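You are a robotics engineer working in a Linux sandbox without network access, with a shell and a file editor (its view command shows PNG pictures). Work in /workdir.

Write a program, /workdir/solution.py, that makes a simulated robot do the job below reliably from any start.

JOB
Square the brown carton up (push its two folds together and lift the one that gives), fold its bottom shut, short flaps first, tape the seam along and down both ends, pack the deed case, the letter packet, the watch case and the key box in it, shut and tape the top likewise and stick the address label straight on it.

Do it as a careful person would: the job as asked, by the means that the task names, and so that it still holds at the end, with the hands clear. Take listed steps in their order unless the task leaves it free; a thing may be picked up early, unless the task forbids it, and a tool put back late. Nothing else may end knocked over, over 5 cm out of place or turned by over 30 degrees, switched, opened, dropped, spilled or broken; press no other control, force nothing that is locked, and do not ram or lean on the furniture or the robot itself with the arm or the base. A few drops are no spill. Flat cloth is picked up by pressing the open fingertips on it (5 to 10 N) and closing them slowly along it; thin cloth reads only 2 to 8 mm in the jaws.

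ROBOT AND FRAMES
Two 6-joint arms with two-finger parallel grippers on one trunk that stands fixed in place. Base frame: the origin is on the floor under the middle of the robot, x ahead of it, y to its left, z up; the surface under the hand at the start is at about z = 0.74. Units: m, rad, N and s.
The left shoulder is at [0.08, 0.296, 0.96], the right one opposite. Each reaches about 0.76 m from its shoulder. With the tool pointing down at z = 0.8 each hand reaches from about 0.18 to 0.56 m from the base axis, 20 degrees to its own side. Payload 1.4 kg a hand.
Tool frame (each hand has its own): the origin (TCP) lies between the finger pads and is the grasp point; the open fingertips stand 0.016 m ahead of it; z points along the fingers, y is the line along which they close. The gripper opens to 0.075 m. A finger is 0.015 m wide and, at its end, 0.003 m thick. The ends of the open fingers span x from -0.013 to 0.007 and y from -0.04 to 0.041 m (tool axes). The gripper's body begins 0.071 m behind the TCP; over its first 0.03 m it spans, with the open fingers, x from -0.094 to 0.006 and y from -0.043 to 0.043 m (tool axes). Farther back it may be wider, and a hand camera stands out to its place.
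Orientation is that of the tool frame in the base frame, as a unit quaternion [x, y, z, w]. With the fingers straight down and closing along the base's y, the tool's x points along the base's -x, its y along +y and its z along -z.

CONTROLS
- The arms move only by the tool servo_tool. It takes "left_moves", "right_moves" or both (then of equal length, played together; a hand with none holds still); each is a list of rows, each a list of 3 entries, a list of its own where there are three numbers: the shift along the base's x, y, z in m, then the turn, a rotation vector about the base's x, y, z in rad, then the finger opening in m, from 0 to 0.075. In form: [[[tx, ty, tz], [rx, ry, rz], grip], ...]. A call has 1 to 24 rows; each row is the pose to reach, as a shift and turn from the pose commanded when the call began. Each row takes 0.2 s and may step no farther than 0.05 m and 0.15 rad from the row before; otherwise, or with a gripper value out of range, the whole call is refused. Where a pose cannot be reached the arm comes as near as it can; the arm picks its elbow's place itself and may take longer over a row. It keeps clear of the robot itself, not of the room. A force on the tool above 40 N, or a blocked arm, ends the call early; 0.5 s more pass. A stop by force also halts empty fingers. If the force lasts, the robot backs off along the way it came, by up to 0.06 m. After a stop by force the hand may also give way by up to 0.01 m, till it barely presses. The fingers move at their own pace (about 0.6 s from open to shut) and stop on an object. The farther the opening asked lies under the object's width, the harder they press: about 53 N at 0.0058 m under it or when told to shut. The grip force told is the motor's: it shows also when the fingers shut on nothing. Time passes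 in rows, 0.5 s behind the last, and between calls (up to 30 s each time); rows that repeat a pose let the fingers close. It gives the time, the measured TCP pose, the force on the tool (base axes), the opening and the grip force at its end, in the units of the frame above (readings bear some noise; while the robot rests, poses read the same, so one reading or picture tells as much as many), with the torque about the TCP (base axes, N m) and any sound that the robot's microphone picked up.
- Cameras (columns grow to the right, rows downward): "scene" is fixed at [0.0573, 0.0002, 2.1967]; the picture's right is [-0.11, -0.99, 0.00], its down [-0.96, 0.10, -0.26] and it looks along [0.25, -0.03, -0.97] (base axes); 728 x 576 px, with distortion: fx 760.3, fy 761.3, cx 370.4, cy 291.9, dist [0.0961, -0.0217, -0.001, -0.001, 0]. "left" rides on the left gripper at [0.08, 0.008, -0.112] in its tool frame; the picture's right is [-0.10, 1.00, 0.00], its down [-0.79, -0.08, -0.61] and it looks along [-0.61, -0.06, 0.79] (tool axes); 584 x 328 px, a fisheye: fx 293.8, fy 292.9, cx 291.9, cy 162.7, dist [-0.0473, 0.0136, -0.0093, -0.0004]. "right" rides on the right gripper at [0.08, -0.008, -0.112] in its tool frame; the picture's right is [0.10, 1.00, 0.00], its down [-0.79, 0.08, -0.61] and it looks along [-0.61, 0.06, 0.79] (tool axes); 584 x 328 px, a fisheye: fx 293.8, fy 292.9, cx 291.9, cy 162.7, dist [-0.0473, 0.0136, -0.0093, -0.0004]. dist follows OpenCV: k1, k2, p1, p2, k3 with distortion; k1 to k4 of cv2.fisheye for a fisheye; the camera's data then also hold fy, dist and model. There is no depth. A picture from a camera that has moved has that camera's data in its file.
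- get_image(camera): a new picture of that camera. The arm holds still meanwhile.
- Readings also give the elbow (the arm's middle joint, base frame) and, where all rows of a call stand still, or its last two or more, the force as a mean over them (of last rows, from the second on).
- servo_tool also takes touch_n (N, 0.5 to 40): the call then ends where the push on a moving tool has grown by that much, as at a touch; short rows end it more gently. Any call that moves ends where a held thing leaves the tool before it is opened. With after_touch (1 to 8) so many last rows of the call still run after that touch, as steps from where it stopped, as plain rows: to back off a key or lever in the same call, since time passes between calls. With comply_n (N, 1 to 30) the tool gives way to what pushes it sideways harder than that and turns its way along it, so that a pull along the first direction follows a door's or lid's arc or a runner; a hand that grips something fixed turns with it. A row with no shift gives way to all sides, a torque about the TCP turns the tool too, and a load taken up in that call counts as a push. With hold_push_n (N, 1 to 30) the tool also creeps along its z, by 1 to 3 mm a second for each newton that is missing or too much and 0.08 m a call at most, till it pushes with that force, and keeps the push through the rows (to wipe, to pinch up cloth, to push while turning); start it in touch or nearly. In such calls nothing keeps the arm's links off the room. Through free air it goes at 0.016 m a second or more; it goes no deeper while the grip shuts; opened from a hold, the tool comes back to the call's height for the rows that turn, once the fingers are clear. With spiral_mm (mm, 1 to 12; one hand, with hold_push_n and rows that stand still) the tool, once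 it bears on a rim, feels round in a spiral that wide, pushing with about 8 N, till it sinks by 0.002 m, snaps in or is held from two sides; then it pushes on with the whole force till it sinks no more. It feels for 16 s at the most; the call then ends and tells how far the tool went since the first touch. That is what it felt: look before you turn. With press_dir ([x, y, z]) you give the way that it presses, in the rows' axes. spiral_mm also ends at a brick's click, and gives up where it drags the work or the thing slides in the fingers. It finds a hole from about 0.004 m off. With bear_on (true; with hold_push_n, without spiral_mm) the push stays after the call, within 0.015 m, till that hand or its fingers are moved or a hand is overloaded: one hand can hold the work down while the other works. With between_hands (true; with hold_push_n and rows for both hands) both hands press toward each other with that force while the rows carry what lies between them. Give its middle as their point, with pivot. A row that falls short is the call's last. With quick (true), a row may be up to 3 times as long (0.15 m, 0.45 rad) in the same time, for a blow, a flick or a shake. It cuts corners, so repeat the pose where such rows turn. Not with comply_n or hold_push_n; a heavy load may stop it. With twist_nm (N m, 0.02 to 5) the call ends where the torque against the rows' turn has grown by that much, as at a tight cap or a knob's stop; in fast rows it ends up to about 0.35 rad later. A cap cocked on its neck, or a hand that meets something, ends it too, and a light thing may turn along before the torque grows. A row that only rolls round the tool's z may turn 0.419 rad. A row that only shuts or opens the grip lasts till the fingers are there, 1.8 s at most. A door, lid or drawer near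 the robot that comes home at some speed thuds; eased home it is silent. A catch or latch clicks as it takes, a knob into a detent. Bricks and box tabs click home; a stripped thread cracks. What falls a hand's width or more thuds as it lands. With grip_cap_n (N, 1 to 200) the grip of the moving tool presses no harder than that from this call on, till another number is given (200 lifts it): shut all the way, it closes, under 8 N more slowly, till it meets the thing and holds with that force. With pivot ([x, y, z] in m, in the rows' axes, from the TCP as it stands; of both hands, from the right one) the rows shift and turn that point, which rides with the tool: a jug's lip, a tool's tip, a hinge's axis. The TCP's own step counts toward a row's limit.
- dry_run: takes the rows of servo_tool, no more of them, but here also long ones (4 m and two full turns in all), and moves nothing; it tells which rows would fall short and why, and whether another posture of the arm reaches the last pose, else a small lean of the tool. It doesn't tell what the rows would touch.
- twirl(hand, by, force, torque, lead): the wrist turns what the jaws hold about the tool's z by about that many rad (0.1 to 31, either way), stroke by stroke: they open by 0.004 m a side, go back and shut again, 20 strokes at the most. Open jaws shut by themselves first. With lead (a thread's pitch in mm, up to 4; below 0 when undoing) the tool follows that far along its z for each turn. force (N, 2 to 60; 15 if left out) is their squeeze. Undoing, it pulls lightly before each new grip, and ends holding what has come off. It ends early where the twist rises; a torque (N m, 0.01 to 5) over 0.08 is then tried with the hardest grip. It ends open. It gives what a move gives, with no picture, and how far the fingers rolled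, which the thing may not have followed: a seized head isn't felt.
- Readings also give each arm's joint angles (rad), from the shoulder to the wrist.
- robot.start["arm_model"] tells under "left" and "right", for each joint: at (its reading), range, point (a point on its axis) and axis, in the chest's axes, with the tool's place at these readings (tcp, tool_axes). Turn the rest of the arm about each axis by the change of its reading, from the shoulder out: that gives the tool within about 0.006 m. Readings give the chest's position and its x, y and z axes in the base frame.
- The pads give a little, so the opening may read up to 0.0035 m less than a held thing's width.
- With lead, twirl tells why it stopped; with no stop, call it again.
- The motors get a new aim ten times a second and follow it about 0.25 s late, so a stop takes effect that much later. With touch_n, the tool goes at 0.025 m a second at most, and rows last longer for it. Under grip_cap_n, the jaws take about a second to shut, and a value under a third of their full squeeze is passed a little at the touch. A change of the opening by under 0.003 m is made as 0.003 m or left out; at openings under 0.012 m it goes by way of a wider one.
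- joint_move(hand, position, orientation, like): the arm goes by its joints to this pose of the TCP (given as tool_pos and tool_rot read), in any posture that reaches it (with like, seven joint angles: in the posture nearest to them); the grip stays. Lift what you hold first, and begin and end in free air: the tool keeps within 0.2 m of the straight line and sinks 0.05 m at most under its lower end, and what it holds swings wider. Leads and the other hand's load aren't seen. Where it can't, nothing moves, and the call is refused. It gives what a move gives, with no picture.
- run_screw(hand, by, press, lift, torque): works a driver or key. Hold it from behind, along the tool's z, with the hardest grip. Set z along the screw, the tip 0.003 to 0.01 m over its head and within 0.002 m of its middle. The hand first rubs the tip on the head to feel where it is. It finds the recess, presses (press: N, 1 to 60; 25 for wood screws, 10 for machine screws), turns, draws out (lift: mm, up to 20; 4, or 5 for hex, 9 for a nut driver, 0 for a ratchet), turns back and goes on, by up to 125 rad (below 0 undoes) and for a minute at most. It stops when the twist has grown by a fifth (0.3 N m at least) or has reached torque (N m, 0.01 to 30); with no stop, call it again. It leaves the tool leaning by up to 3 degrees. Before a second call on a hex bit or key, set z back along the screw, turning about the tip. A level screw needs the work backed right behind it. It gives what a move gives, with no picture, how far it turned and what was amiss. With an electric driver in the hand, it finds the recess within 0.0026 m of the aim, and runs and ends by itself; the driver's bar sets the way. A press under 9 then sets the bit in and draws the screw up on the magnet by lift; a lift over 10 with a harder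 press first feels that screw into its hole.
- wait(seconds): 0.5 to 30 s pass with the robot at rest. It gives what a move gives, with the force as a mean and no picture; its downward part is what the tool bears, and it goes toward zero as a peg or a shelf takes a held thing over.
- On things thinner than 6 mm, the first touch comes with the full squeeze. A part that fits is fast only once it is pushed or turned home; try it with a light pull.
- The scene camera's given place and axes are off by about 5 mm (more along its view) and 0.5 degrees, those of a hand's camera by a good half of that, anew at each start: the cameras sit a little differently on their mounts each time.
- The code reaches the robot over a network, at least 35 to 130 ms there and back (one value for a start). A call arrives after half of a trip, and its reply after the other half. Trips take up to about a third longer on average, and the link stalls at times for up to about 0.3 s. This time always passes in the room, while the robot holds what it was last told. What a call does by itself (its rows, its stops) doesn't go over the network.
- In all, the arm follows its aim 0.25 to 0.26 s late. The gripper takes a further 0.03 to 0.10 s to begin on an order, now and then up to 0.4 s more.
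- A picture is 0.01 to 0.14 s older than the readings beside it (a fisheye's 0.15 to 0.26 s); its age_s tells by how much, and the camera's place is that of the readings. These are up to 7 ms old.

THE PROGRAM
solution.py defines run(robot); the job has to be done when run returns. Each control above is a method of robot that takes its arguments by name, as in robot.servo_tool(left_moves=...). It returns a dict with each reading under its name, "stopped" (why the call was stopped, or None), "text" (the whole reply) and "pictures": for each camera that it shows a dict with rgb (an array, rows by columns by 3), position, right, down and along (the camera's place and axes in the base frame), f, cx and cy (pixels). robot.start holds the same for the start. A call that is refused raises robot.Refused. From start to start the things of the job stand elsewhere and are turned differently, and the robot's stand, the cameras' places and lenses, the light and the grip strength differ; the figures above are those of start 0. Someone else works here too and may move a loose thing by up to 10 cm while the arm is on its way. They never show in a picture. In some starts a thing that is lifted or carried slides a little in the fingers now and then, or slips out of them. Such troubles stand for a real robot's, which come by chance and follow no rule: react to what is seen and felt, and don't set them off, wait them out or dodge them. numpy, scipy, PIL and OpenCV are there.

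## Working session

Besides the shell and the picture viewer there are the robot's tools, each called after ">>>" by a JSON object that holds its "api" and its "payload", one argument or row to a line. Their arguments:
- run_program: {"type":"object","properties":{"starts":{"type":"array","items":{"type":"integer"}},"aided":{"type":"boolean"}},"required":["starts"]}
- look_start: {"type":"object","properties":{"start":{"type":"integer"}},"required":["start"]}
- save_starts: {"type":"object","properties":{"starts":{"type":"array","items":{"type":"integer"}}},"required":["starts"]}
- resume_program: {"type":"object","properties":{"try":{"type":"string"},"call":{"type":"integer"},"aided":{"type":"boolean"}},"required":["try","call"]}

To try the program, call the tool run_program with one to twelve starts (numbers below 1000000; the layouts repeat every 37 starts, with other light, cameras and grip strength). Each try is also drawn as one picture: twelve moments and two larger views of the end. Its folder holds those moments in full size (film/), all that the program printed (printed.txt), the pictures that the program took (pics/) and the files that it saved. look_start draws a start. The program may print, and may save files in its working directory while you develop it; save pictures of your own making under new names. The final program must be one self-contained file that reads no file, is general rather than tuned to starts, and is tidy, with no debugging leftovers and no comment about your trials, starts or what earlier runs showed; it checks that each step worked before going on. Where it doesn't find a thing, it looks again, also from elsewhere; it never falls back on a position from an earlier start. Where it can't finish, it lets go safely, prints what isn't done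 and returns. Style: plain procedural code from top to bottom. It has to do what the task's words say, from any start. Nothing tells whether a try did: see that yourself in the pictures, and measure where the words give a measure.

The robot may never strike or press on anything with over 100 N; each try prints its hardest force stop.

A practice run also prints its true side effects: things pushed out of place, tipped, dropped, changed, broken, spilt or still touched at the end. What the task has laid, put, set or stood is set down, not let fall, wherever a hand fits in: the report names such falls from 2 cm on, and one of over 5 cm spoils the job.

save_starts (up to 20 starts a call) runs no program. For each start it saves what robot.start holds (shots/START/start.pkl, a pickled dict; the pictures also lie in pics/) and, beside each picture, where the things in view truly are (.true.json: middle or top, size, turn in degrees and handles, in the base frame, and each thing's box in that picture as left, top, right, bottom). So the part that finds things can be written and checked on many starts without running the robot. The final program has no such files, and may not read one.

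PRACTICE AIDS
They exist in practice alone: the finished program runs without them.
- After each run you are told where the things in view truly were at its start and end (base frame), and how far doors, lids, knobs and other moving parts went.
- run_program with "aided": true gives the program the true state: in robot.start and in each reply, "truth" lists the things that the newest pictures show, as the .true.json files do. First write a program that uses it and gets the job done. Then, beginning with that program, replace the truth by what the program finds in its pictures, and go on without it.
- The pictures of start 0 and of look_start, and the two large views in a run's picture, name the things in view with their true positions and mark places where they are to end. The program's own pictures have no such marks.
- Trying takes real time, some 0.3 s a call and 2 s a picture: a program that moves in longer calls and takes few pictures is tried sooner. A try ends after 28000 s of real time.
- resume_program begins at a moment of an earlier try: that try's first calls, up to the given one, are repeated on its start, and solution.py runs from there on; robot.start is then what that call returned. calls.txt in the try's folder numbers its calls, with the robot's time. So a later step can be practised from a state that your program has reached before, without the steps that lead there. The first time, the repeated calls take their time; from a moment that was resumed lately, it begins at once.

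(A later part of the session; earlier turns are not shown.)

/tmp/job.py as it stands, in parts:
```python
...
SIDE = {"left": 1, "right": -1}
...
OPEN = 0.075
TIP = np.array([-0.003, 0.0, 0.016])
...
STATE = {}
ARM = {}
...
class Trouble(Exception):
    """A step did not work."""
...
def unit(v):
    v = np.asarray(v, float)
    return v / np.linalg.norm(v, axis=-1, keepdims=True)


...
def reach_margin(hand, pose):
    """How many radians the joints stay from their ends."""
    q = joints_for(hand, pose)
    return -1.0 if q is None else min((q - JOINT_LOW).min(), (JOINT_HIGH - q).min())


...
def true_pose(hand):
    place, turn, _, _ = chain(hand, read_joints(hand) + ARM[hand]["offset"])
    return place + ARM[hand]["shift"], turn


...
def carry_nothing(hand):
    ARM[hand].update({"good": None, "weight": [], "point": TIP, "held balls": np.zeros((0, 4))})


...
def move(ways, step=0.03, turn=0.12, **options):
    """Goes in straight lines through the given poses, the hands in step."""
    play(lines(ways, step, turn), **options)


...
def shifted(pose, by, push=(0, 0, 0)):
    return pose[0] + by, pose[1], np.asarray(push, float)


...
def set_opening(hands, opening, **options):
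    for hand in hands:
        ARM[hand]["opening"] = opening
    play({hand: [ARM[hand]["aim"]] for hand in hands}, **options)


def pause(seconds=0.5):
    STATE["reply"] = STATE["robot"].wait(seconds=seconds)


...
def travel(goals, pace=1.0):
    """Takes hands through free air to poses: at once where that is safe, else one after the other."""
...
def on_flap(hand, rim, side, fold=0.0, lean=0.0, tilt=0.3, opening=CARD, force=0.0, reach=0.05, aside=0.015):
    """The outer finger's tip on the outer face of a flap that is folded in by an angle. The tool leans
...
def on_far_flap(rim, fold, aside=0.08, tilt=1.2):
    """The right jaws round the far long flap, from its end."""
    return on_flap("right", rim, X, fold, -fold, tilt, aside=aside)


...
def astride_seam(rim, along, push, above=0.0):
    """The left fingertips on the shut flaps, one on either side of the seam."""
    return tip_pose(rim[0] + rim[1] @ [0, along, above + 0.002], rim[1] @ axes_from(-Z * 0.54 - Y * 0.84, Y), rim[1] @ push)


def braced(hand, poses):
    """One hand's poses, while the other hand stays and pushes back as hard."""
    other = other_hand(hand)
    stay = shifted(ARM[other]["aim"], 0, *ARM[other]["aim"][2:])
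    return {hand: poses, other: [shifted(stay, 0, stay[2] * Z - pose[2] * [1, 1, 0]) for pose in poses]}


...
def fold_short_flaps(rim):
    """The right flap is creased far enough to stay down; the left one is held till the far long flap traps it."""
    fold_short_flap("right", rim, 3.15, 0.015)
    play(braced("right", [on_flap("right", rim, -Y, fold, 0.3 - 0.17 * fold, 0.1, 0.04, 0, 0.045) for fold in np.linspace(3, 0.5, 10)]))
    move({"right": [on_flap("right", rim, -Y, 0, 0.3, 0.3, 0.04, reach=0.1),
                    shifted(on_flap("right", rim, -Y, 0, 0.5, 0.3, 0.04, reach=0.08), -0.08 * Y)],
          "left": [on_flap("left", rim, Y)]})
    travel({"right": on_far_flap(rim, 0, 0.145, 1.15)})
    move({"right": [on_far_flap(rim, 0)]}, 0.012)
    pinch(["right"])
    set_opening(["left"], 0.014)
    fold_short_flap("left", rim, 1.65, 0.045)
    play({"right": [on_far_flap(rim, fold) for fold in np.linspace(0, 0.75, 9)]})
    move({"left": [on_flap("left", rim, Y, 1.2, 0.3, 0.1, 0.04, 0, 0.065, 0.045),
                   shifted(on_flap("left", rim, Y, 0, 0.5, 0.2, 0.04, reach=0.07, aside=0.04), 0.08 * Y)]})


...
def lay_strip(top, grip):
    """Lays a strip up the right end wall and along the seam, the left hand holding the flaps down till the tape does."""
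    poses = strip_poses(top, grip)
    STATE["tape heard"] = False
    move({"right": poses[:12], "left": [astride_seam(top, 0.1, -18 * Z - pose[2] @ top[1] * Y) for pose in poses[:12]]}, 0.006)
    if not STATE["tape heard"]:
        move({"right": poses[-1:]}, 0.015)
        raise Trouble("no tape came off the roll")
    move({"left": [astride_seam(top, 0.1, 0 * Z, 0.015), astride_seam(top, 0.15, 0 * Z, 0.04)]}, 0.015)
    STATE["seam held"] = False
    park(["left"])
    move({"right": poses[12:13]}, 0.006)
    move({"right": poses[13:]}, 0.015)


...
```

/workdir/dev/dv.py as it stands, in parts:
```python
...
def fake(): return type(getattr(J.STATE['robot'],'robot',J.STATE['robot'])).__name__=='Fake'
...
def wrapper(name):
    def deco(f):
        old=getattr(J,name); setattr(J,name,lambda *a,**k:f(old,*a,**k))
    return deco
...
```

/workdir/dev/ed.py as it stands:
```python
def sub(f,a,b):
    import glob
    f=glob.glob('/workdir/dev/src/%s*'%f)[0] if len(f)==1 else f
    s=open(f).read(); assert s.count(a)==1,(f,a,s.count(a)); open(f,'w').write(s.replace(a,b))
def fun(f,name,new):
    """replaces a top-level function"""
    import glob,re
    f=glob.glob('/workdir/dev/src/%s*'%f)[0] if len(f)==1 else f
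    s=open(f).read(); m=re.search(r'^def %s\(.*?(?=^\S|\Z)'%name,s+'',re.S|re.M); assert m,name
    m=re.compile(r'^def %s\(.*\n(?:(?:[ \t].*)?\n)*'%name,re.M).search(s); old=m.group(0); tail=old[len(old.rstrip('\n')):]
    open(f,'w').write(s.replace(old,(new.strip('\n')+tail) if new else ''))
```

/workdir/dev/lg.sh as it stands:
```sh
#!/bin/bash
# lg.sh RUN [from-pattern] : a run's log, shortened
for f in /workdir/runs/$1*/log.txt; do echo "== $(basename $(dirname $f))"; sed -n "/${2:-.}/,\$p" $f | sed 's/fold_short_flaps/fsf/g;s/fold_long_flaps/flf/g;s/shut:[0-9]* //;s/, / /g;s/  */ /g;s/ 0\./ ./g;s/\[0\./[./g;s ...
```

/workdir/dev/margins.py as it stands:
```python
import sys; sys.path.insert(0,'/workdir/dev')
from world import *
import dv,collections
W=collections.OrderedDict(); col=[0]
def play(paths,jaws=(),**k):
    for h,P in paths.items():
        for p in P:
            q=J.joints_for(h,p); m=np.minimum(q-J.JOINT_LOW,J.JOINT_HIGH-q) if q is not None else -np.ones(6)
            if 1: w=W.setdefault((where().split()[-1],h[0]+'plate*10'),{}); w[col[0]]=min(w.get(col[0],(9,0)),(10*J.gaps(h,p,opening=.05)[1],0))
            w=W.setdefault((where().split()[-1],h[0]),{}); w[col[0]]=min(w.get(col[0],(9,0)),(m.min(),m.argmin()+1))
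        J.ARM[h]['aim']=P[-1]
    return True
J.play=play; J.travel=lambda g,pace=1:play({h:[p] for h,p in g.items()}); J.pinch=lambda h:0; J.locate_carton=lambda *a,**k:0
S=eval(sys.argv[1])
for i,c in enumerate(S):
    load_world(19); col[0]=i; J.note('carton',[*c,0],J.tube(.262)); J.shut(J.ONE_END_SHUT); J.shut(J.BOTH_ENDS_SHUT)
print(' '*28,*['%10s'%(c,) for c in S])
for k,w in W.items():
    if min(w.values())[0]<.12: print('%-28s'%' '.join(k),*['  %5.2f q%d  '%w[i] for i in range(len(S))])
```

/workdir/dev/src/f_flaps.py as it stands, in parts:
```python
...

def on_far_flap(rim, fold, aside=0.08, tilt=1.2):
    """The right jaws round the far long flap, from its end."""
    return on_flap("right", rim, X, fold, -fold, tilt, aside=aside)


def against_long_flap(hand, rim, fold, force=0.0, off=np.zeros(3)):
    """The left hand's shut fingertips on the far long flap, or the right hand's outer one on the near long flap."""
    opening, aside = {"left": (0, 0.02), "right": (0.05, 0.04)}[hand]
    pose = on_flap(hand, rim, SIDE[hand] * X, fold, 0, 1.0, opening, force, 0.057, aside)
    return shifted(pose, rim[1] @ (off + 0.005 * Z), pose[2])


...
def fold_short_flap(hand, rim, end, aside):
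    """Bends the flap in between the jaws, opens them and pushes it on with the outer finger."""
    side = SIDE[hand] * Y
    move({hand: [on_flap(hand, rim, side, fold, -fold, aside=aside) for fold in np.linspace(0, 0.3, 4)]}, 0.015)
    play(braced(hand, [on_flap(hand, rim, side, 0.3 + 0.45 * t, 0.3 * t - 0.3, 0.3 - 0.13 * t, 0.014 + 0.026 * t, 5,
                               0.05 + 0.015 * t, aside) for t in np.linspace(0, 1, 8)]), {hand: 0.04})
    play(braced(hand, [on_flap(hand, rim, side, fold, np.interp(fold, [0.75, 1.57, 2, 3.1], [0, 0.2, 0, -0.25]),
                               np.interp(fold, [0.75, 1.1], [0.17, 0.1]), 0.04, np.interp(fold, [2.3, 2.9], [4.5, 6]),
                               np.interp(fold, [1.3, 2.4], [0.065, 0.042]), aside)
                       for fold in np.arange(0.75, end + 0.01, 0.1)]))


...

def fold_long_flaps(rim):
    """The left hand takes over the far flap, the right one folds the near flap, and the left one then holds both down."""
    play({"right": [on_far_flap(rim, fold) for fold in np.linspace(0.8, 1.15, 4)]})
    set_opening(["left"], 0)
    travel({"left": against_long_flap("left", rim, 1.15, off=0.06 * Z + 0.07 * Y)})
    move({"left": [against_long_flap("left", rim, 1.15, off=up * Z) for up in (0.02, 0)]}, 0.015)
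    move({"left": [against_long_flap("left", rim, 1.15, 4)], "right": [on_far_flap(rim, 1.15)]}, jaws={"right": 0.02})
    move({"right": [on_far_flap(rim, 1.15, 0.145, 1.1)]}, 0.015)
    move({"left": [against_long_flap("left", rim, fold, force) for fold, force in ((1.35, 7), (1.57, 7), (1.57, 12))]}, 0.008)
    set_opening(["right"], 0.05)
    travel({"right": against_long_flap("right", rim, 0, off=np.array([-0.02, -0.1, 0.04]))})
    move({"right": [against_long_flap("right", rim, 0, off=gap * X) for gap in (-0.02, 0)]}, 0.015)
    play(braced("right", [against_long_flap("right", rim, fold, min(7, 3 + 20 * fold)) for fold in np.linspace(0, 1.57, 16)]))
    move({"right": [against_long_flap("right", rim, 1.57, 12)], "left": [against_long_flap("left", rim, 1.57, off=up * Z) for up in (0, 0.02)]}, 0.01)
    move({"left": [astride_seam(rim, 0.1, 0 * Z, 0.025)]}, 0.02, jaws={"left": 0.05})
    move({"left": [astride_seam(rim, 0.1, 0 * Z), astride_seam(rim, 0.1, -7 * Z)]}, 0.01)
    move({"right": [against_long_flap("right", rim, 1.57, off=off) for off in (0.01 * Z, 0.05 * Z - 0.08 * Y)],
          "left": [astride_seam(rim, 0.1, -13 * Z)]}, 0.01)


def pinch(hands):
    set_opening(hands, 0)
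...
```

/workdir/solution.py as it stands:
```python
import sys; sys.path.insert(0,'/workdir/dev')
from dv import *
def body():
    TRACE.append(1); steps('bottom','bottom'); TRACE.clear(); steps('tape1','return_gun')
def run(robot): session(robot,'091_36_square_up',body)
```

```bash
cd /workdir && dev/lg.sh 097 pinch
```

```text
== 097_start36
 > pinch:1281 set_opening:293 r[ 1 -2 0] w0.003 t220 [.6 -.4 .4] [-.4 -.5 -.6] a [89.2] l[.399 .117 .872] r[.402 -.126 .872] rb 85 fb -1 lt -1
 > fsf:1253 set_opening:293 l[0 0 0] w0.013 t221 [.0 .2 -.8] [-.5 .2 -.9] a [87.6] l[.401 .12 .871] r[.402 -.123 .872] rb 85 fb -1 lt -1
 > fsf:1254 fold_short_flap:1234 l[0 6 1] w0.014 t222 [-.9 2.7 .1] [-.1 -1.3 .7] a [88.6] l[.401 .119 .872] r[.402 -.125 .872] lb 8 rb 85 fb -1 lt -1
 > fsf:1254 fold_short_flap:1235 l[-3 11 -2] w0.041 r[ 1 -1 1] w0.003 t225 [-.5 6.4 -1.0] [.3 -5.9 -.3] a [92.4] l[.396 .111 .872] r[.405 -.132 .872] lb 20 rb 85 fb -1 bb 1 lt -1
 > fsf:1254 fold_short_flap:1237 l[-1 2 -1] w0.040 r[-1 -1 0] w0.003 t227 [.6 -1.4 3.9] [1.4 -.4 3.4] a [91.7] l[.397 .114 .871] r[.401 -.13 .871] lb 98 rb 85 fb -1 lt -1 ft 1 bt 1
 > fsf:1255 r[ 0 -1 0] w0.003 t230 [-.2 -.2 3.2] [1.2 -2.1 2.9] a [91.4] l[.401 .116 .871] r[.4 -.128 .871] lb 99 rb 85 fb -1 bb 41 lt -1
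 > fsf:1256 l[ 2 3 -1] w0.040 t232 [1.0 .3 1.5] [-.1 -.5 1.8] a [90.8] l[.401 .117 .872] r[.4 -.127 .871] lb 87 rb 85 fb -1 bb 41 bt 2
 > flf:1262 r[-1 0 1] w0.003 t234 [.2 -.1 -.3] [.5 -1.2 1.3] a [90.2] l[.398 .118 .872] r[.4 -.125 .872] lb 88 rb 88 fb -1 bb 64 bt 2
 > flf:1263 set_opening:293 l[ 2 2 -1] w0.000 t235 [-.2 -.6 .2] [-.7 -.7 1.7] a [90.2] l[.398 .118 .872] r[.4 -.125 .872] lb 88 rb 88 fb -1 bb 64 bt 2
 > flf:1264 travel:374 l[-1 1 1] w0.000 t239 [-.6 -.6 .3] [-.3 -.1 1.2] a [90.2] l[.398 .118 .872] r[.4 -.125 .872] lb 88 rb 88 fb -1 bb 64 bt 2
 > flf:1265 l[ 3 -2 5] w0.000 t241 [-.6 .1 1.7] [-1.2 -1.9 .7] a [90.1] l[.398 .118 .871] r[.399 -.125 .871] lb 88 rb 88 fb -1 bb 64 bt 2
 > flf:1266 l[-2 -1 0] w0.000 r[-1 0 -1] w0.020 t242 [1.3 .2 4.8] [-.1 .9 -.2] a [87.6] l[.363 .117 .871] r[.383 -.126 .871] lb 86 rb 89 fb -1 bb 52
 > flf:1267 r[-1 1 2] w0.020 t244 [.2 .9 .6] [-.3 1.2 .3] a [87.6] l[.35 .079 .871] r[.376 -.163 .871] lb 85 rb 89 fb -1 bb 49 lt -1
 > flf:1268 l[11 3 -3] w0.000 t246 [3.1 1.3 13.1] [.2 .5 1.2] a [87.6] l[.346 .078 .871] r[.375 -.164 .871] lb 85 rb 89 bb 49 lt -1 bt -2
 > flf:1269 set_opening:293 r[-1 1 4] w0.050 t247 [2.9 .6 12.5] [-1.5 .4 1.1] a [87.6] l[.343 .078 .871] r[.373 -.164 .871] lb 82 rb 89 bb 35 lt -1 bt -3
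 > flf:1270 travel:374 r[2 2 0] w0.050 t250 [2.6 .4 11.2] [-.8 -.2 -.7] a [87.6] l[.343 .078 .871] r[.372 -.164 .871] lb 82 rb 89 fb -1 bb 34 lt -1 bt -4
 > flf:1271 r[ 0 -1 0] w0.050 t253 [.8 -.5 10.6] [-1.3 -.3 -.4] a [87.6] l[.343 .077 .871] r[.372 -.164 .871] lb 82 rb 89 fb -1 bb 34 lt -1 bt -4
 > flf:1272 r[ -3 -10 -11] w0.050 l[-12 18 -25] w0.000 t257 [.4 .5 -.4] [-2.3 .1 5.1] a [87.6] l[.307 .019 .872] r[.46 -.171 .871] lb 70 rb 89 fb -1 bb 14 lt -1
 > flf:1273 r[ -3 -11 -14] w0.050 l[ 0 1 -1] w0.000 t259 [.1 .3 -.2] [.0 1.6 9.0] a [87.6] l[.308 .019 .871] r[.46 -.172 .871] lb 69 rb 93 fb -1 bb 13 lt -1 ft 1
 > flf:1274 l[ 0 1 -2] w0.050 t260 [1.8 -.2 .1] [-.4 2.2 9.2] a [87.6] l[.308 .019 .871] r[.46 -.172 .871] lb 69 rb 93 fb -1 bb 13 lt -1 ft 1
 > flf:1275 l[ -5 11 -12] w0.050 t262 [-1.1 .0 -.6] [-1.3 1.8 8.3] a [87.6] l[.308 .019 .871] r[.46 -.172 .871] lb 69 rb 93 fb -1 bb 13 lt -1 ft 1
 > flf:1276 r[ 0 0 -1] w0.050 l[ -9 19 -22] w0.050 t265 [.3 -.4 -.4] [-1.3 .7 .1] a [87.6] l[.309 .019 .871] r[.462 -.171 .871] lb 69 rb 93 fb -1 bb 13 lt -1
 carton t265 None [.405 . . ] .09 [ 3.209 2.827 34.786 200. ] true ([.383 -.073 .916] -51.0) lb 69 rb 93 fb -1 bb 13 lt -1
 > park:382 travel:374 r[ 2 -1 0] w0.050 t270 [-.5 -.2 .1] [-.4 .0 .0] a [87.6] l[.317 -.057 .871] b[.448 -.128 .871] lb 69 fb -1 bb 13 lt -1
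 carton t270 None [.405 . . ] .40 [ 1.276 .929 14.271 200. ] true ([.373 -.161 .916] -62.0) lb 69 fb -1 bb 13 lt -1
 > look_from:627 travel:374 r[0 0 0] w0.050 t274 [.2 .4 .3] [.0 .0 -.1] a [87.6] l[.336 .013 .871] r[.462 -.195 .871] lb 69 rb 93 bb 13 lt -1 ft 1
 carton t275 None [.405 . . ] .41 [ .853 .872 10.446 200. ] true ([.397 -.088 .916] -59.0) lb 69 rb 93 bb 13 lt -1 ft 1
FAILED t275 Trouble('the carton is not to be seen as it should stand') body:4 steps:243 locate_carton:758
end C [.327 -.131 .871] yaw -59.0 tilt 90 | I [.397 -.088 .916] | babo 13 | frto 1 | lebo 69 | leto -1 | lewa 88 | ribo 93 | riwa 88
```

```bash
cd /workdir && python - <<'E'
import sys;sys.path.insert(0,'dev')
from ed import *
sub('f','aside=0.08, tilt=1.2','aside=0.085, tilt=1.3')
sub('f','np.interp(fold, [2.3, 2.9], [4.5, 6])','np.interp(fold, [2.3, 3.1], [4.5, 8])')
sub('f','for fold in np.arange(0.75, end + 0.01, 0.1)]))','for fold in np.minimum(np.arange(0.75, end + 0.3, 0.1), end)]))')
fun('f','against_long_flap','''
def against_near_flap(rim, fold, force=0.0, gap=0.0):
    """The side of the left hand's farther fingertip on the near long flap; the jaws open as it folds."""
    share = fold / 1.57
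    pose = on_flap("left", rim, -X, fold, 0.1 + 0.2 * share, 1.0, -OPEN * share, force, 0.059, 0.02)
    return shifted(pose, -rim[1] @ X * (gap + 0.005 * np.cos(fold)), pose[2])
''')
fun('f','fold_long_flaps','''
def fold_long_flaps(rim):
    """Folds the near flap against the hold on the far one, then that one too. The left hand ends holding both down."""
    folds = [fold for fold in np.arange(0.6, 1.5, 0.06) if reach_margin("right", on_far_flap(rim, fold)) > 0.02]
    play({"right": [on_far_flap(rim, fold) for fold in folds[3:]]})
    set_opening(["left"], 0)
    travel({"left": against_near_flap(rim, 0, gap=0.04)})
    move({"left": [against_near_flap(rim, 0)]}, 0.01)
    ARM["right"]["point"] = TIP + 0.1 * Z
    play(braced("left", [against_near_flap(rim, fold, min(7, 3 + 20 * fold)) for fold in np.linspace(0, 1.57, 16)]), {"left": OPEN})
    carry_nothing("right")
    play({"right": [on_far_flap(rim, fold) for fold in np.linspace(folds[-1], 0.55, 7)]}, {"right": 0.02})
    pushing = [on_flap("right", rim, X, fold, 0, 1.0, 0.05, 10 * (fold - 0.45), 0.06, 0.05) for fold in np.linspace(0.45, 1.57, 12)]
    move({"right": pushing[:1]}, 0.01, jaws={"right": 0.05})
    play(braced("right", pushing))
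    move({"left": [shifted(against_near_flap(rim, 1.57), up * Z) for up in (0, 0.02)]}, 0.01)
    move({"left": [astride_seam(rim, 0.1, 0 * Z, 0.02)]}, 0.015, jaws={"left": 0.05})
    move({"left": [astride_seam(rim, 0.1, 0 * Z), astride_seam(rim, 0.1, -7 * Z)]}, 0.01)
    move({"right": [shifted(pushing[-1], by) for by in (0.01 * Z, 0.05 * Z - 0.08 * Y)],
          "left": [astride_seam(rim, 0.1, -13 * Z)]}, 0.01)
''')
E
python dev/margins.py '[(.405,0),(.385,-.03),(.43,0),(.415,.01)]'
```

```text
                             (0.405, 0) (0.385, -0.03)  (0.43, 0) (0.415, 0.01)
fold_short_flap:1235 r          0.16 q4      0.24 q4      0.11 q4      0.11 q4  
fold_short_flap:1237 r          0.17 q4      0.24 q5      0.11 q4      0.13 q4  
fold_long_flaps:1263 r          0.02 q4      0.05 q4      0.03 q4      0.02 q4  
fold_long_flaps:1268 r          0.02 q4      0.05 q4      0.03 q4      0.02 q4  
fold_long_flaps:1270 r          0.02 q4      0.05 q4      0.03 q4      0.02 q4  
```

>>> {"api": "resume_program", "payload": {
  "try": "091_start36",
  "call": 139,
  "aided": true
}}

```text
start 36: the program ran to its end; ended at 274 s after 63 calls; force stops 0; side effects: none; picture: runs/098_start36/film.png
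truly, at the start (base frame, m): deed case middle [0.474, -0.37, 0.758], turned -39.0 degrees; brown carton inside top [0.39, 0.174, 0.823], turned -100.0 degrees; letter packet middle [0.293, 0.429, 0.752], turned -104.0 degrees; watch case middle [0.303, 0.592, 0.756], turned 78.0 degrees; key box middle [0.4, 0.414, 0.753], turned -67.0 degrees; address label middle [0.579, 0.429, 0.815], turned -61.0 degrees; brown carton back bottom flap middle [0.315, 0.026, 0.751], turned to 0.0 degrees (shut 90.0, open 0.0); brown carton right bottom flap middle [0.312, -0.015, 0.745], turned to -0.0 degrees (shut 90.0, open 0.0); brown carton back wall middle [0.405, 0.009, 0.751], turned to 178.0 degrees (shut 90.0, open 0.0); brown carton front bottom flap middle [0.344, 0.183, 0.742], turned to 0.0 degrees (shut 90.0, open 0.0); brown carton left bottom flap middle [0.355, 0.222, 0.748], turned to 0.0 degrees (shut 90.0, open 0.0); brown carton back top flap middle [0.495, -0.007, 0.751], turned to 0.0 degrees (shut 90.0, open 0.0); brown carton left wall middle [0.441, 0.206, 0.748], turned to 2.0 degrees (shut 90.0, open 0.0); brown carton front top flap middle [0.524, 0.15, 0.742], turned to 0.0 degrees (shut 90.0, open 0.0); brown carton left top flap middle [0.527, 0.19, 0.748], turned to 0.0 degrees (shut 90.0, open 0.0); red tape gun middle [0.508, -0.207, 0.769], turned -5.0 degrees
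truly, at the end (base frame, m): brown carton middle [0.398, 0.048, 0.871], turned -137.0 degrees; deed case middle [0.474, -0.37, 0.758], turned -39.0 degrees; brown carton inside top [0.454, -0.012, 0.916], turned -137.0 degrees; letter packet middle [0.293, 0.429, 0.752], turned -104.0 degrees; watch case middle [0.303, 0.592, 0.756], turned 78.0 degrees; key box middle [0.4, 0.414, 0.753], turned -67.0 degrees; address label middle [0.579, 0.429, 0.815], turned -61.0 degrees; brown carton front bottom flap middle [0.411, 0.033, 0.958], turned to 29.5 degrees (shut 90.0, open 0.0); brown carton left bottom flap middle [0.509, 0.043, 0.919], turned to 88.3 degrees (shut 90.0, open 0.0); brown carton front top flap middle [0.398, 0.047, 0.78], turned to 0.7 degrees (shut 90.0, open 0.0); brown carton left wall middle [0.54, 0.069, 0.871], turned to 87.6 degrees (shut 90.0, open 0.0); brown carton right bottom flap middle [0.393, -0.071, 0.918], turned to 90.2 degrees (shut 90.0, open 0.0); brown carton right wall middle [0.363, -0.098, 0.871], turned to 87.6 degrees (shut 90.0, open 0.0); brown carton left top flap middle [0.541, 0.07, 0.784], turned to -1.1 degrees (shut 90.0, open 0.0); brown carton back bottom flap middle [0.483, -0.052, 0.947], turned to 52.6 degrees (shut 90.0, open 0.0); brown carton back wall middle [0.505, -0.076, 0.871], turned to 92.4 degrees (shut 90.0, open 0.0)
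truly, parts that move: brown carton back bottom flap turns from 90 (shut) to 0 (open) degrees: 0 at the start, -0.2 to 90.3 on the way, 52.6 at the end; brown carton right bottom flap turns from 90 (shut) to 0 (open) degrees: -0 at the start, -0 to 166.6 on the way, 90.2 at the end; brown carton back wall turns from 90 (shut) to 0 (open) degrees: 178 at the start, 87.7 to 178 on the way, 92.4 at the end; brown carton front bottom flap turns from 90 (shut) to 0 (open) degrees: 0 at the start, -0.9 to 59.6 on the way, 29.5 at the end; brown carton left bottom flap turns from 90 (shut) to 0 (open) degrees: 0 at the start, -0.2 to 97.4 on the way, 88.3 at the end; brown carton back top flap turns from 90 (shut) to 0 (open) degrees: 0 at the start, 0 to 4.7 on the way, 4.7 at the end; brown carton left wall turns from 90 (shut) to 0 (open) degrees: 2 at the start, 2 to 92.3 on the way, 87.6 at the end; brown carton front top flap turns from 90 (shut) to 0 (open) degrees: 0 at the start, -12.8 to 2 on the way, 0.7 at the end
FAILED t273 Trouble('the carton is not to be seen as it should stand') body:4 steps:243 shut:1316 locate_carton:758
```

```bash
cd /workdir && dev/lg.sh 098 fold_long
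```

```text
== 098_start36
 > flf:1263 r[-1 1 5] w0.003 t236 [.1 -.1 -.8] [-1.5 -4.1 11.0] a [87.7] l[.396 .125 .879] r[.402 -.119 .874] lb 88 rb 96 bb 78 bt 1
 > flf:1264 set_opening:293 l[ 2 2 -2] w0.000 t237 [.4 .0 -.1] [-.7 -4.4 9.2] a [87.7] l[.396 .125 .879] r[.402 -.119 .874] lb 88 rb 96 bb 78 bt 1
 > flf:1265 travel:374 l[-2 2 -1] w0.000 t241 [.4 .1 .7] [-.6 -3.2 9.2] a [87.8] l[.396 .125 .879] r[.402 -.119 .874] lb 88 rb 96 bb 78 bt 1
 > flf:1266 l[-3 -1 -1] w0.000 t243 [-2.1 -.2 1.3] [.0 -2.4 9.7] a [87.8] l[.405 .123 .878] r[.404 -.12 .873] lb 88 rb 96 fb 4 bb 78 bt 1
 > flf:1268 l[ -2 -13 15] w0.075 r[ 17 -10 1] w0.003 t247 [-6.2 1.7 15.3] [5.2 -.5 8.8] a [87.5] l[.444 .115 .873] r[.417 -.127 .871] lb 89 rb 96 fb 60 bb 78 ft -13
 > flf:1270 r[ 5 2 10] w0.020 t250 [-.9 -.4 1.6] [-.2 -.3 1.4] a [87.6] r[.407 -.105 .887] b[.538 -.046 .879] lb 88 rb 91 fb 30 bb 43
 > flf:1272 r[2 0 0] w0.050 t252 [-.3 1.1 1.4] [-1.1 -.5 -.2] a [87.6] l[.526 .117 .871] r[.393 -.087 .871] lb 88 rb 90 fb 30 bb 44
 > flf:1273 r[7 1 0] w0.050 l[-12 13 -20] w0.075 t255 [1.1 -.1 1.3] [-.1 .2 13.1] a [87.6] r[.365 -.089 .871] b[.507 -.067 .871] lb 90 rb 90 fb 30 bb 90
 > flf:1274 l[-1 0 -2] w0.075 t256 [1.0 -.2 -.9] [.0 .7 12.8] a [87.6] r[.369 -.093 .871] b[.511 -.072 .871] lb 90 rb 90 fb 30 bb 90 bt 5
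 > flf:1275 l[ 1 1 -1] w0.050 t259 [-1.1 -.2 -.2] [-.5 -.6 11.5] a [87.6] l[.547 .074 .871] r[.369 -.093 .871] lb 90 rb 90 fb 30 bb 90
 > flf:1276 l[ -2 10 -13] w0.050 t260 [.3 .5 -.2] [1.0 .5 11.5] a [87.6] l[.547 .074 .871] r[.369 -.093 .871] lb 90 rb 90 fb 30 bb 90
 > flf:1277 r[ 1 -1 -1] w0.050 l[ -7 17 -23] w0.050 t263 [-.1 -.4 -.4] [-.7 -.3 -.5] a [87.6] l[.54 .069 .871] r[.363 -.098 .871] lb 88 rb 90 fb 30 bb 53 lt -1
 carton t263 None [.405 . . ] .15 [ 1.787 1.665 19.257 200. ] true ([.454 -.012 .916] -137.0) lb 88 rb 90 fb 30 bb 53 lt -1
 > park:382 travel:374 r[ 2 -1 1] w0.050 t268 [.0 -.5 .0] [-.3 .8 .0] a [87.6] l[.54 .069 .871] r[.363 -.098 .871] lb 88 rb 90 fb 30 bb 53 lt -1
 carton t268 None [.405 . . ] .11 [ 1.996 2.275 22.401 200. ] true ([.454 -.012 .916] -137.0) lb 88 rb 90 fb 30 bb 53 lt -1
 > look_from:627 travel:374 r[2 0 0] w0.050 t272 [.5 -.1 .7] [-.5 .2 .0] a [87.6] l[.54 .069 .871] r[.363 -.098 .871] lb 88 rb 90 fb 30 bb 53 lt -1
 carton t273 None [.405 . . ] .22 [ .815 1.659 10.109 200. ] true ([.454 -.012 .916] -137.0) lb 88 rb 90 fb 30 bb 53 lt -1
FAILED t273 Trouble('the carton is not to be seen as it should stand') body:4 steps:243 locate_carton:758
end C [.398 .048 .871] yaw -137.0 tilt 90 | I [.454 -.012 .916] | babo 53 | frbo 30 | lebo 88 | leto -1 | lewa 88 | ribo 90 | riwa 88
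```

```bash
cd /workdir && python - <<'E'
import sys;sys.path.insert(0,'dev')
from ed import *
sub('f','aside=0.085, tilt=1.3','aside=0.088, tilt=1.3')
fun('f','against_near_flap','''
def against_near_flap(rim, fold, opening, force=0.0, gap=0.0):
    """The side of the left hand's farther fingertip on the near long flap."""
    pose = on_flap("left", rim, -X, fold, 0.1 + 0.13 * fold, 1.0, -opening, force, 0.062, 0.02)
    return shifted(pose, 0.004 * Z - rim[1] @ X * (gap + 0.005 * np.cos(fold)), pose[2])
''')
fun('f','fold_short_flap','''
def lag_of(hand):
    """How far the fingertips stay behind their aim, in the direction of their push."""
    aim, true = ARM[hand]["aim"], true_pose(hand)
    return (aim[0] - true[0] + (aim[1] - true[1]) @ TIP) @ unit(aim[2])


def push_flap(hand, pose_at, stages, force):
    """Pushes a flap through stages (fold, opening), harder where the finger lags. Tells the force that it took."""
    for start, end in zip(stages, stages[1:]):
        steps = np.linspace(start, end, 2 + int(10 * (end[0] - start[0])))[1:]
        play(braced(hand, [pose_at(*step, force) for step in steps]), {hand: end[1]})
        while end != stages[-1] and lag_of(hand) > 0.004:
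            force += 0.5 + 150 * lag_of(hand)
            if force > 20:
                raise Trouble("a flap does not fold")
            play(braced(hand, [pose_at(*end, force)]))
    return force


def fold_short_flap(hand, rim, end, aside):
    """Bends the flap in between the jaws, opens them and pushes it on with the outer finger."""
    def pose_at(fold, opening, force):
        return on_flap(hand, rim, SIDE[hand] * Y, fold, np.interp(fold, [0.3, 0.75, 1.57, 2, 3.1], [-0.3, 0, 0.2, 0, -0.25]),
                       np.interp(fold, [0.3, 1.1], [0.3, 0.1]), opening, force + np.interp(fold, [2.5, 3.1], [0, 2]),
                       np.interp(fold, [0.3, 0.6, 1.3, 2.4], [0.05, 0.064, 0.064, 0.042]), aside)

    move({hand: [on_flap(hand, rim, SIDE[hand] * Y, fold, -fold, aside=aside) for fold in np.linspace(0, 0.3, 4)]}, 0.015)
    push_flap(hand, pose_at, [(0.3, 0.014), (0.6, 0.03), (0.9, 0.04), (end, 0.04)], 4.5)
''')
sub('f','''    fold_short_flap("right", rim, 3.15, 0.015)
''','''    fold_short_flap("right", rim, 3.15, 0.015)
    pause(2)
''')
fun('f','fold_long_flaps','''
def fold_long_flaps(rim):
    """Folds the near flap against the hold on the far one, then that one too. The left hand ends holding both down."""
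    folds = [fold for fold in np.arange(0.85, 1.36, 0.05) if reach_margin("right", on_far_flap(rim, fold)) > 0.02] or [0.75]
    play({"right": [on_far_flap(rim, fold) for fold in np.linspace(0.75, folds[-1], 6)]})
    set_opening(["left"], 0)
    travel({"left": against_near_flap(rim, 0, 0, gap=0.04)})
    move({"left": [against_near_flap(rim, 0, 0)]}, 0.01)
    ARM["right"]["point"] = TIP + 0.1 * Z
    force = push_flap("left", lambda *stage: against_near_flap(rim, *stage), [(0, 0), (0.45, 0.02), (0.9, 0.04), (1.57, OPEN)], 6)
    carry_nothing("right")
    play({"right": [on_far_flap(rim, fold) for fold in np.linspace(folds[-1], 0.8, 5)]})
    pushing = [shifted(pose, 0.004 * Z, pose[2]) for t in np.linspace(0, 1, 12)
               for pose in [on_flap("right", rim, X, 0.5 + 1.07 * t, 0, 1.0, 0.05, force * t, 0.06, 0.05)]]
    move({"right": [on_far_flap(rim, 0.55), pushing[0]]}, 0.01, jaws={"right": 0.05})
    play(braced("right", pushing))
    STATE["holding push"] = -(2 * force + 2) * Z
    move({"left": [shifted(against_near_flap(rim, 1.57, OPEN), up * Z) for up in (0, 0.02)],
          "right": [shifted(pushing[-1], 0, -1.7 * force * Z)]}, 0.01)
    move({"left": [astride_seam(rim, 0.1, 0 * Z, 0.025)]}, 0.015, jaws={"left": 0.05})
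    move({"left": [astride_seam(rim, 0.1, 0 * Z), astride_seam(rim, 0.1, -force * Z)]}, 0.01)
    move({"right": [shifted(pushing[-1], by) for by in (0.01 * Z, 0.05 * Z - 0.08 * Y)],
          "left": [astride_seam(rim, 0.1, STATE["holding push"])]}, 0.01)
''')
sub('g','astride_seam(top, 0.1, -18 * Z - pose[2]','astride_seam(top, 0.1, np.minimum(STATE["holding push"], -18 * Z) - pose[2]')
E
cat >> dev/dv.py <<'E'
@wrapper('push_flap')
def _(old,h,*a):
    r=old(h,*a); print('  flap',h,'%.1f N'%r); return r
@wrapper('lag_of')
def _(old,h): return 0 if fake() else old(h)
E
python dev/margins.py '[(.405,0),(.385,-.03),(.43,0),(.415,.01)]'
```

```text
  flap right 4.5 N
  flap left 4.5 N
  flap left 6.0 N
  flap right 4.5 N
  flap left 4.5 N
  flap left 6.0 N
  flap right 4.5 N
  flap left 4.5 N
  flap left 6.0 N
  flap right 4.5 N
  flap left 4.5 N
  flap left 6.0 N
  flap right 4.5 N
  flap left 4.5 N
  flap left 6.0 N
  flap right 4.5 N
  flap left 4.5 N
  flap left 6.0 N
  flap right 4.5 N
  flap left 4.5 N
  flap left 6.0 N
  flap right 4.5 N
  flap left 4.5 N
  flap left 6.0 N
                             (0.405, 0) (0.385, -0.03)  (0.43, 0) (0.415, 0.01)
push_flap:1240 r                0.04 q4      0.03 q4      0.06 q4      0.06 q4  
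fold_long_flaps:1281 r          0.04 q4      0.03 q4      0.06 q4      0.06 q4  
fold_long_flaps:1288 r          0.04 q4      0.03 q4      0.06 q4      0.06 q4  
```

>>> {"api": "resume_program", "payload": {
  "try": "091_start36",
  "call": 139,
  "aided": true
}}

```text
start 36: the program ran to its end; ended at 920 s after 393 calls; force stops 0; side effects: none; picture: runs/099_start36/film.png
truly, at the start (base frame, m): deed case middle [0.474, -0.37, 0.758], turned -39.0 degrees; brown carton inside top [0.39, 0.174, 0.823], turned -100.0 degrees; letter packet middle [0.293, 0.429, 0.752], turned -104.0 degrees; watch case middle [0.303, 0.592, 0.756], turned 78.0 degrees; key box middle [0.4, 0.414, 0.753], turned -67.0 degrees; address label middle [0.579, 0.429, 0.815], turned -61.0 degrees; brown carton back bottom flap middle [0.315, 0.026, 0.751], turned to 0.0 degrees (shut 90.0, open 0.0); brown carton right bottom flap middle [0.312, -0.015, 0.745], turned to -0.0 degrees (shut 90.0, open 0.0); brown carton back wall middle [0.405, 0.009, 0.751], turned to 178.0 degrees (shut 90.0, open 0.0); brown carton front bottom flap middle [0.344, 0.183, 0.742], turned to 0.0 degrees (shut 90.0, open 0.0); brown carton left bottom flap middle [0.355, 0.222, 0.748], turned to 0.0 degrees (shut 90.0, open 0.0); brown carton back top flap middle [0.495, -0.007, 0.751], turned to 0.0 degrees (shut 90.0, open 0.0); brown carton left wall middle [0.441, 0.206, 0.748], turned to 2.0 degrees (shut 90.0, open 0.0); brown carton front top flap middle [0.524, 0.15, 0.742], turned to 0.0 degrees (shut 90.0, open 0.0); brown carton left top flap middle [0.527, 0.19, 0.748], turned to 0.0 degrees (shut 90.0, open 0.0); red tape gun middle [0.508, -0.207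, 0.769], turned -5.0 degrees
truly, at the end (base frame, m): brown carton middle [0.313, 0.0, 0.792], turned 90.0 degrees; deed case middle [0.432, 0.02, 0.765], turned 90.0 degrees; brown carton inside top [0.395, 0.0, 0.748], turned 90.0 degrees; letter packet middle [0.363, -0.026, 0.759], turned 92.0 degrees; watch case middle [0.364, -0.027, 0.787], turned -90.0 degrees; key box middle [0.562, 0.183, 0.775], turned 138.0 degrees; address label middle [0.579, 0.429, 0.815], turned -61.0 degrees; brown carton back top flap middle [0.477, 0.006, 0.884], turned to -0.2 degrees (shut 90.0, open 0.0); brown carton right top flap middle [0.395, 0.124, 0.88], turned to 0.6 degrees (shut 90.0, open 0.0); leaflet middle [0.747, 0.111, 0.873], turned -101.0 degrees; red tape gun middle [0.282, -0.445, 0.769], turned 35.0 degrees; brown carton right wall middle [0.395, 0.125, 0.792], turned to 87.6 degrees (shut 90.0, open 0.0); brown carton back wall middle [0.477, 0.006, 0.792], turned to 92.4 degrees (shut 90.0, open 0.0); brown carton right bottom flap middle [0.397, 0.084, 0.746], turned to 90.0 degrees (shut 90.0, open 0.0); brown carton back bottom flap middle [0.436, 0.006, 0.742], turned to 90.2 degrees (shut 90.0, open 0.0); brown carton front top flap middle [0.314, 0.0, 0.884], turned to 0.5 degrees (shut 90.0, open 0.0)
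truly, parts that move: brown carton back bottom flap turns from 90 (shut) to 0 (open) degrees: 0 at the start, -0.3 to 90.3 on the way, 90.2 at the end; brown carton right bottom flap turns from 90 (shut) to 0 (open) degrees: -0 at the start, -0 to 172 on the way, 90 at the end; brown carton back wall turns from 90 (shut) to 0 (open) degrees: 178 at the start, 87.7 to 178 on the way, 92.4 at the end; brown carton front bottom flap turns from 90 (shut) to 0 (open) degrees: 0 at the start, -0.5 to 90.3 on the way, 90.2 at the end; brown carton left bottom flap turns from 90 (shut) to 0 (open) degrees: 0 at the start, 0 to 100.7 on the way, 89.9 at the end; brown carton back top flap turns from 90 (shut) to 0 (open) degrees: 0 at the start, -0.2 to 1.5 on the way, -0.2 at the end; brown carton left wall turns from 90 (shut) to 0 (open) degrees: 2 at the start, 2 to 92.3 on the way, 87.6 at the end; brown carton front top flap turns from 90 (shut) to 0 (open) degrees: 0 at the start, -3.6 to 2.4 on the way, 0.5 at the end
  !! t727 pack_one there is no room to take the key box pack_one:1686
  !! t767 pack_one there is no room to take the key box pack_one:1686
  !! t805 pack_one there is no room to take the key box pack_one:1686
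  !! t867 pack_one there is no room to take the key box pack_one:1686
  !! t920 pack_one the key box is not to be found pack_one:1681 locate:880
FAILED t920 Trouble('the key box is not to be found') body:4 steps:243 pack:1697 pack_one:1681 locate:880
```

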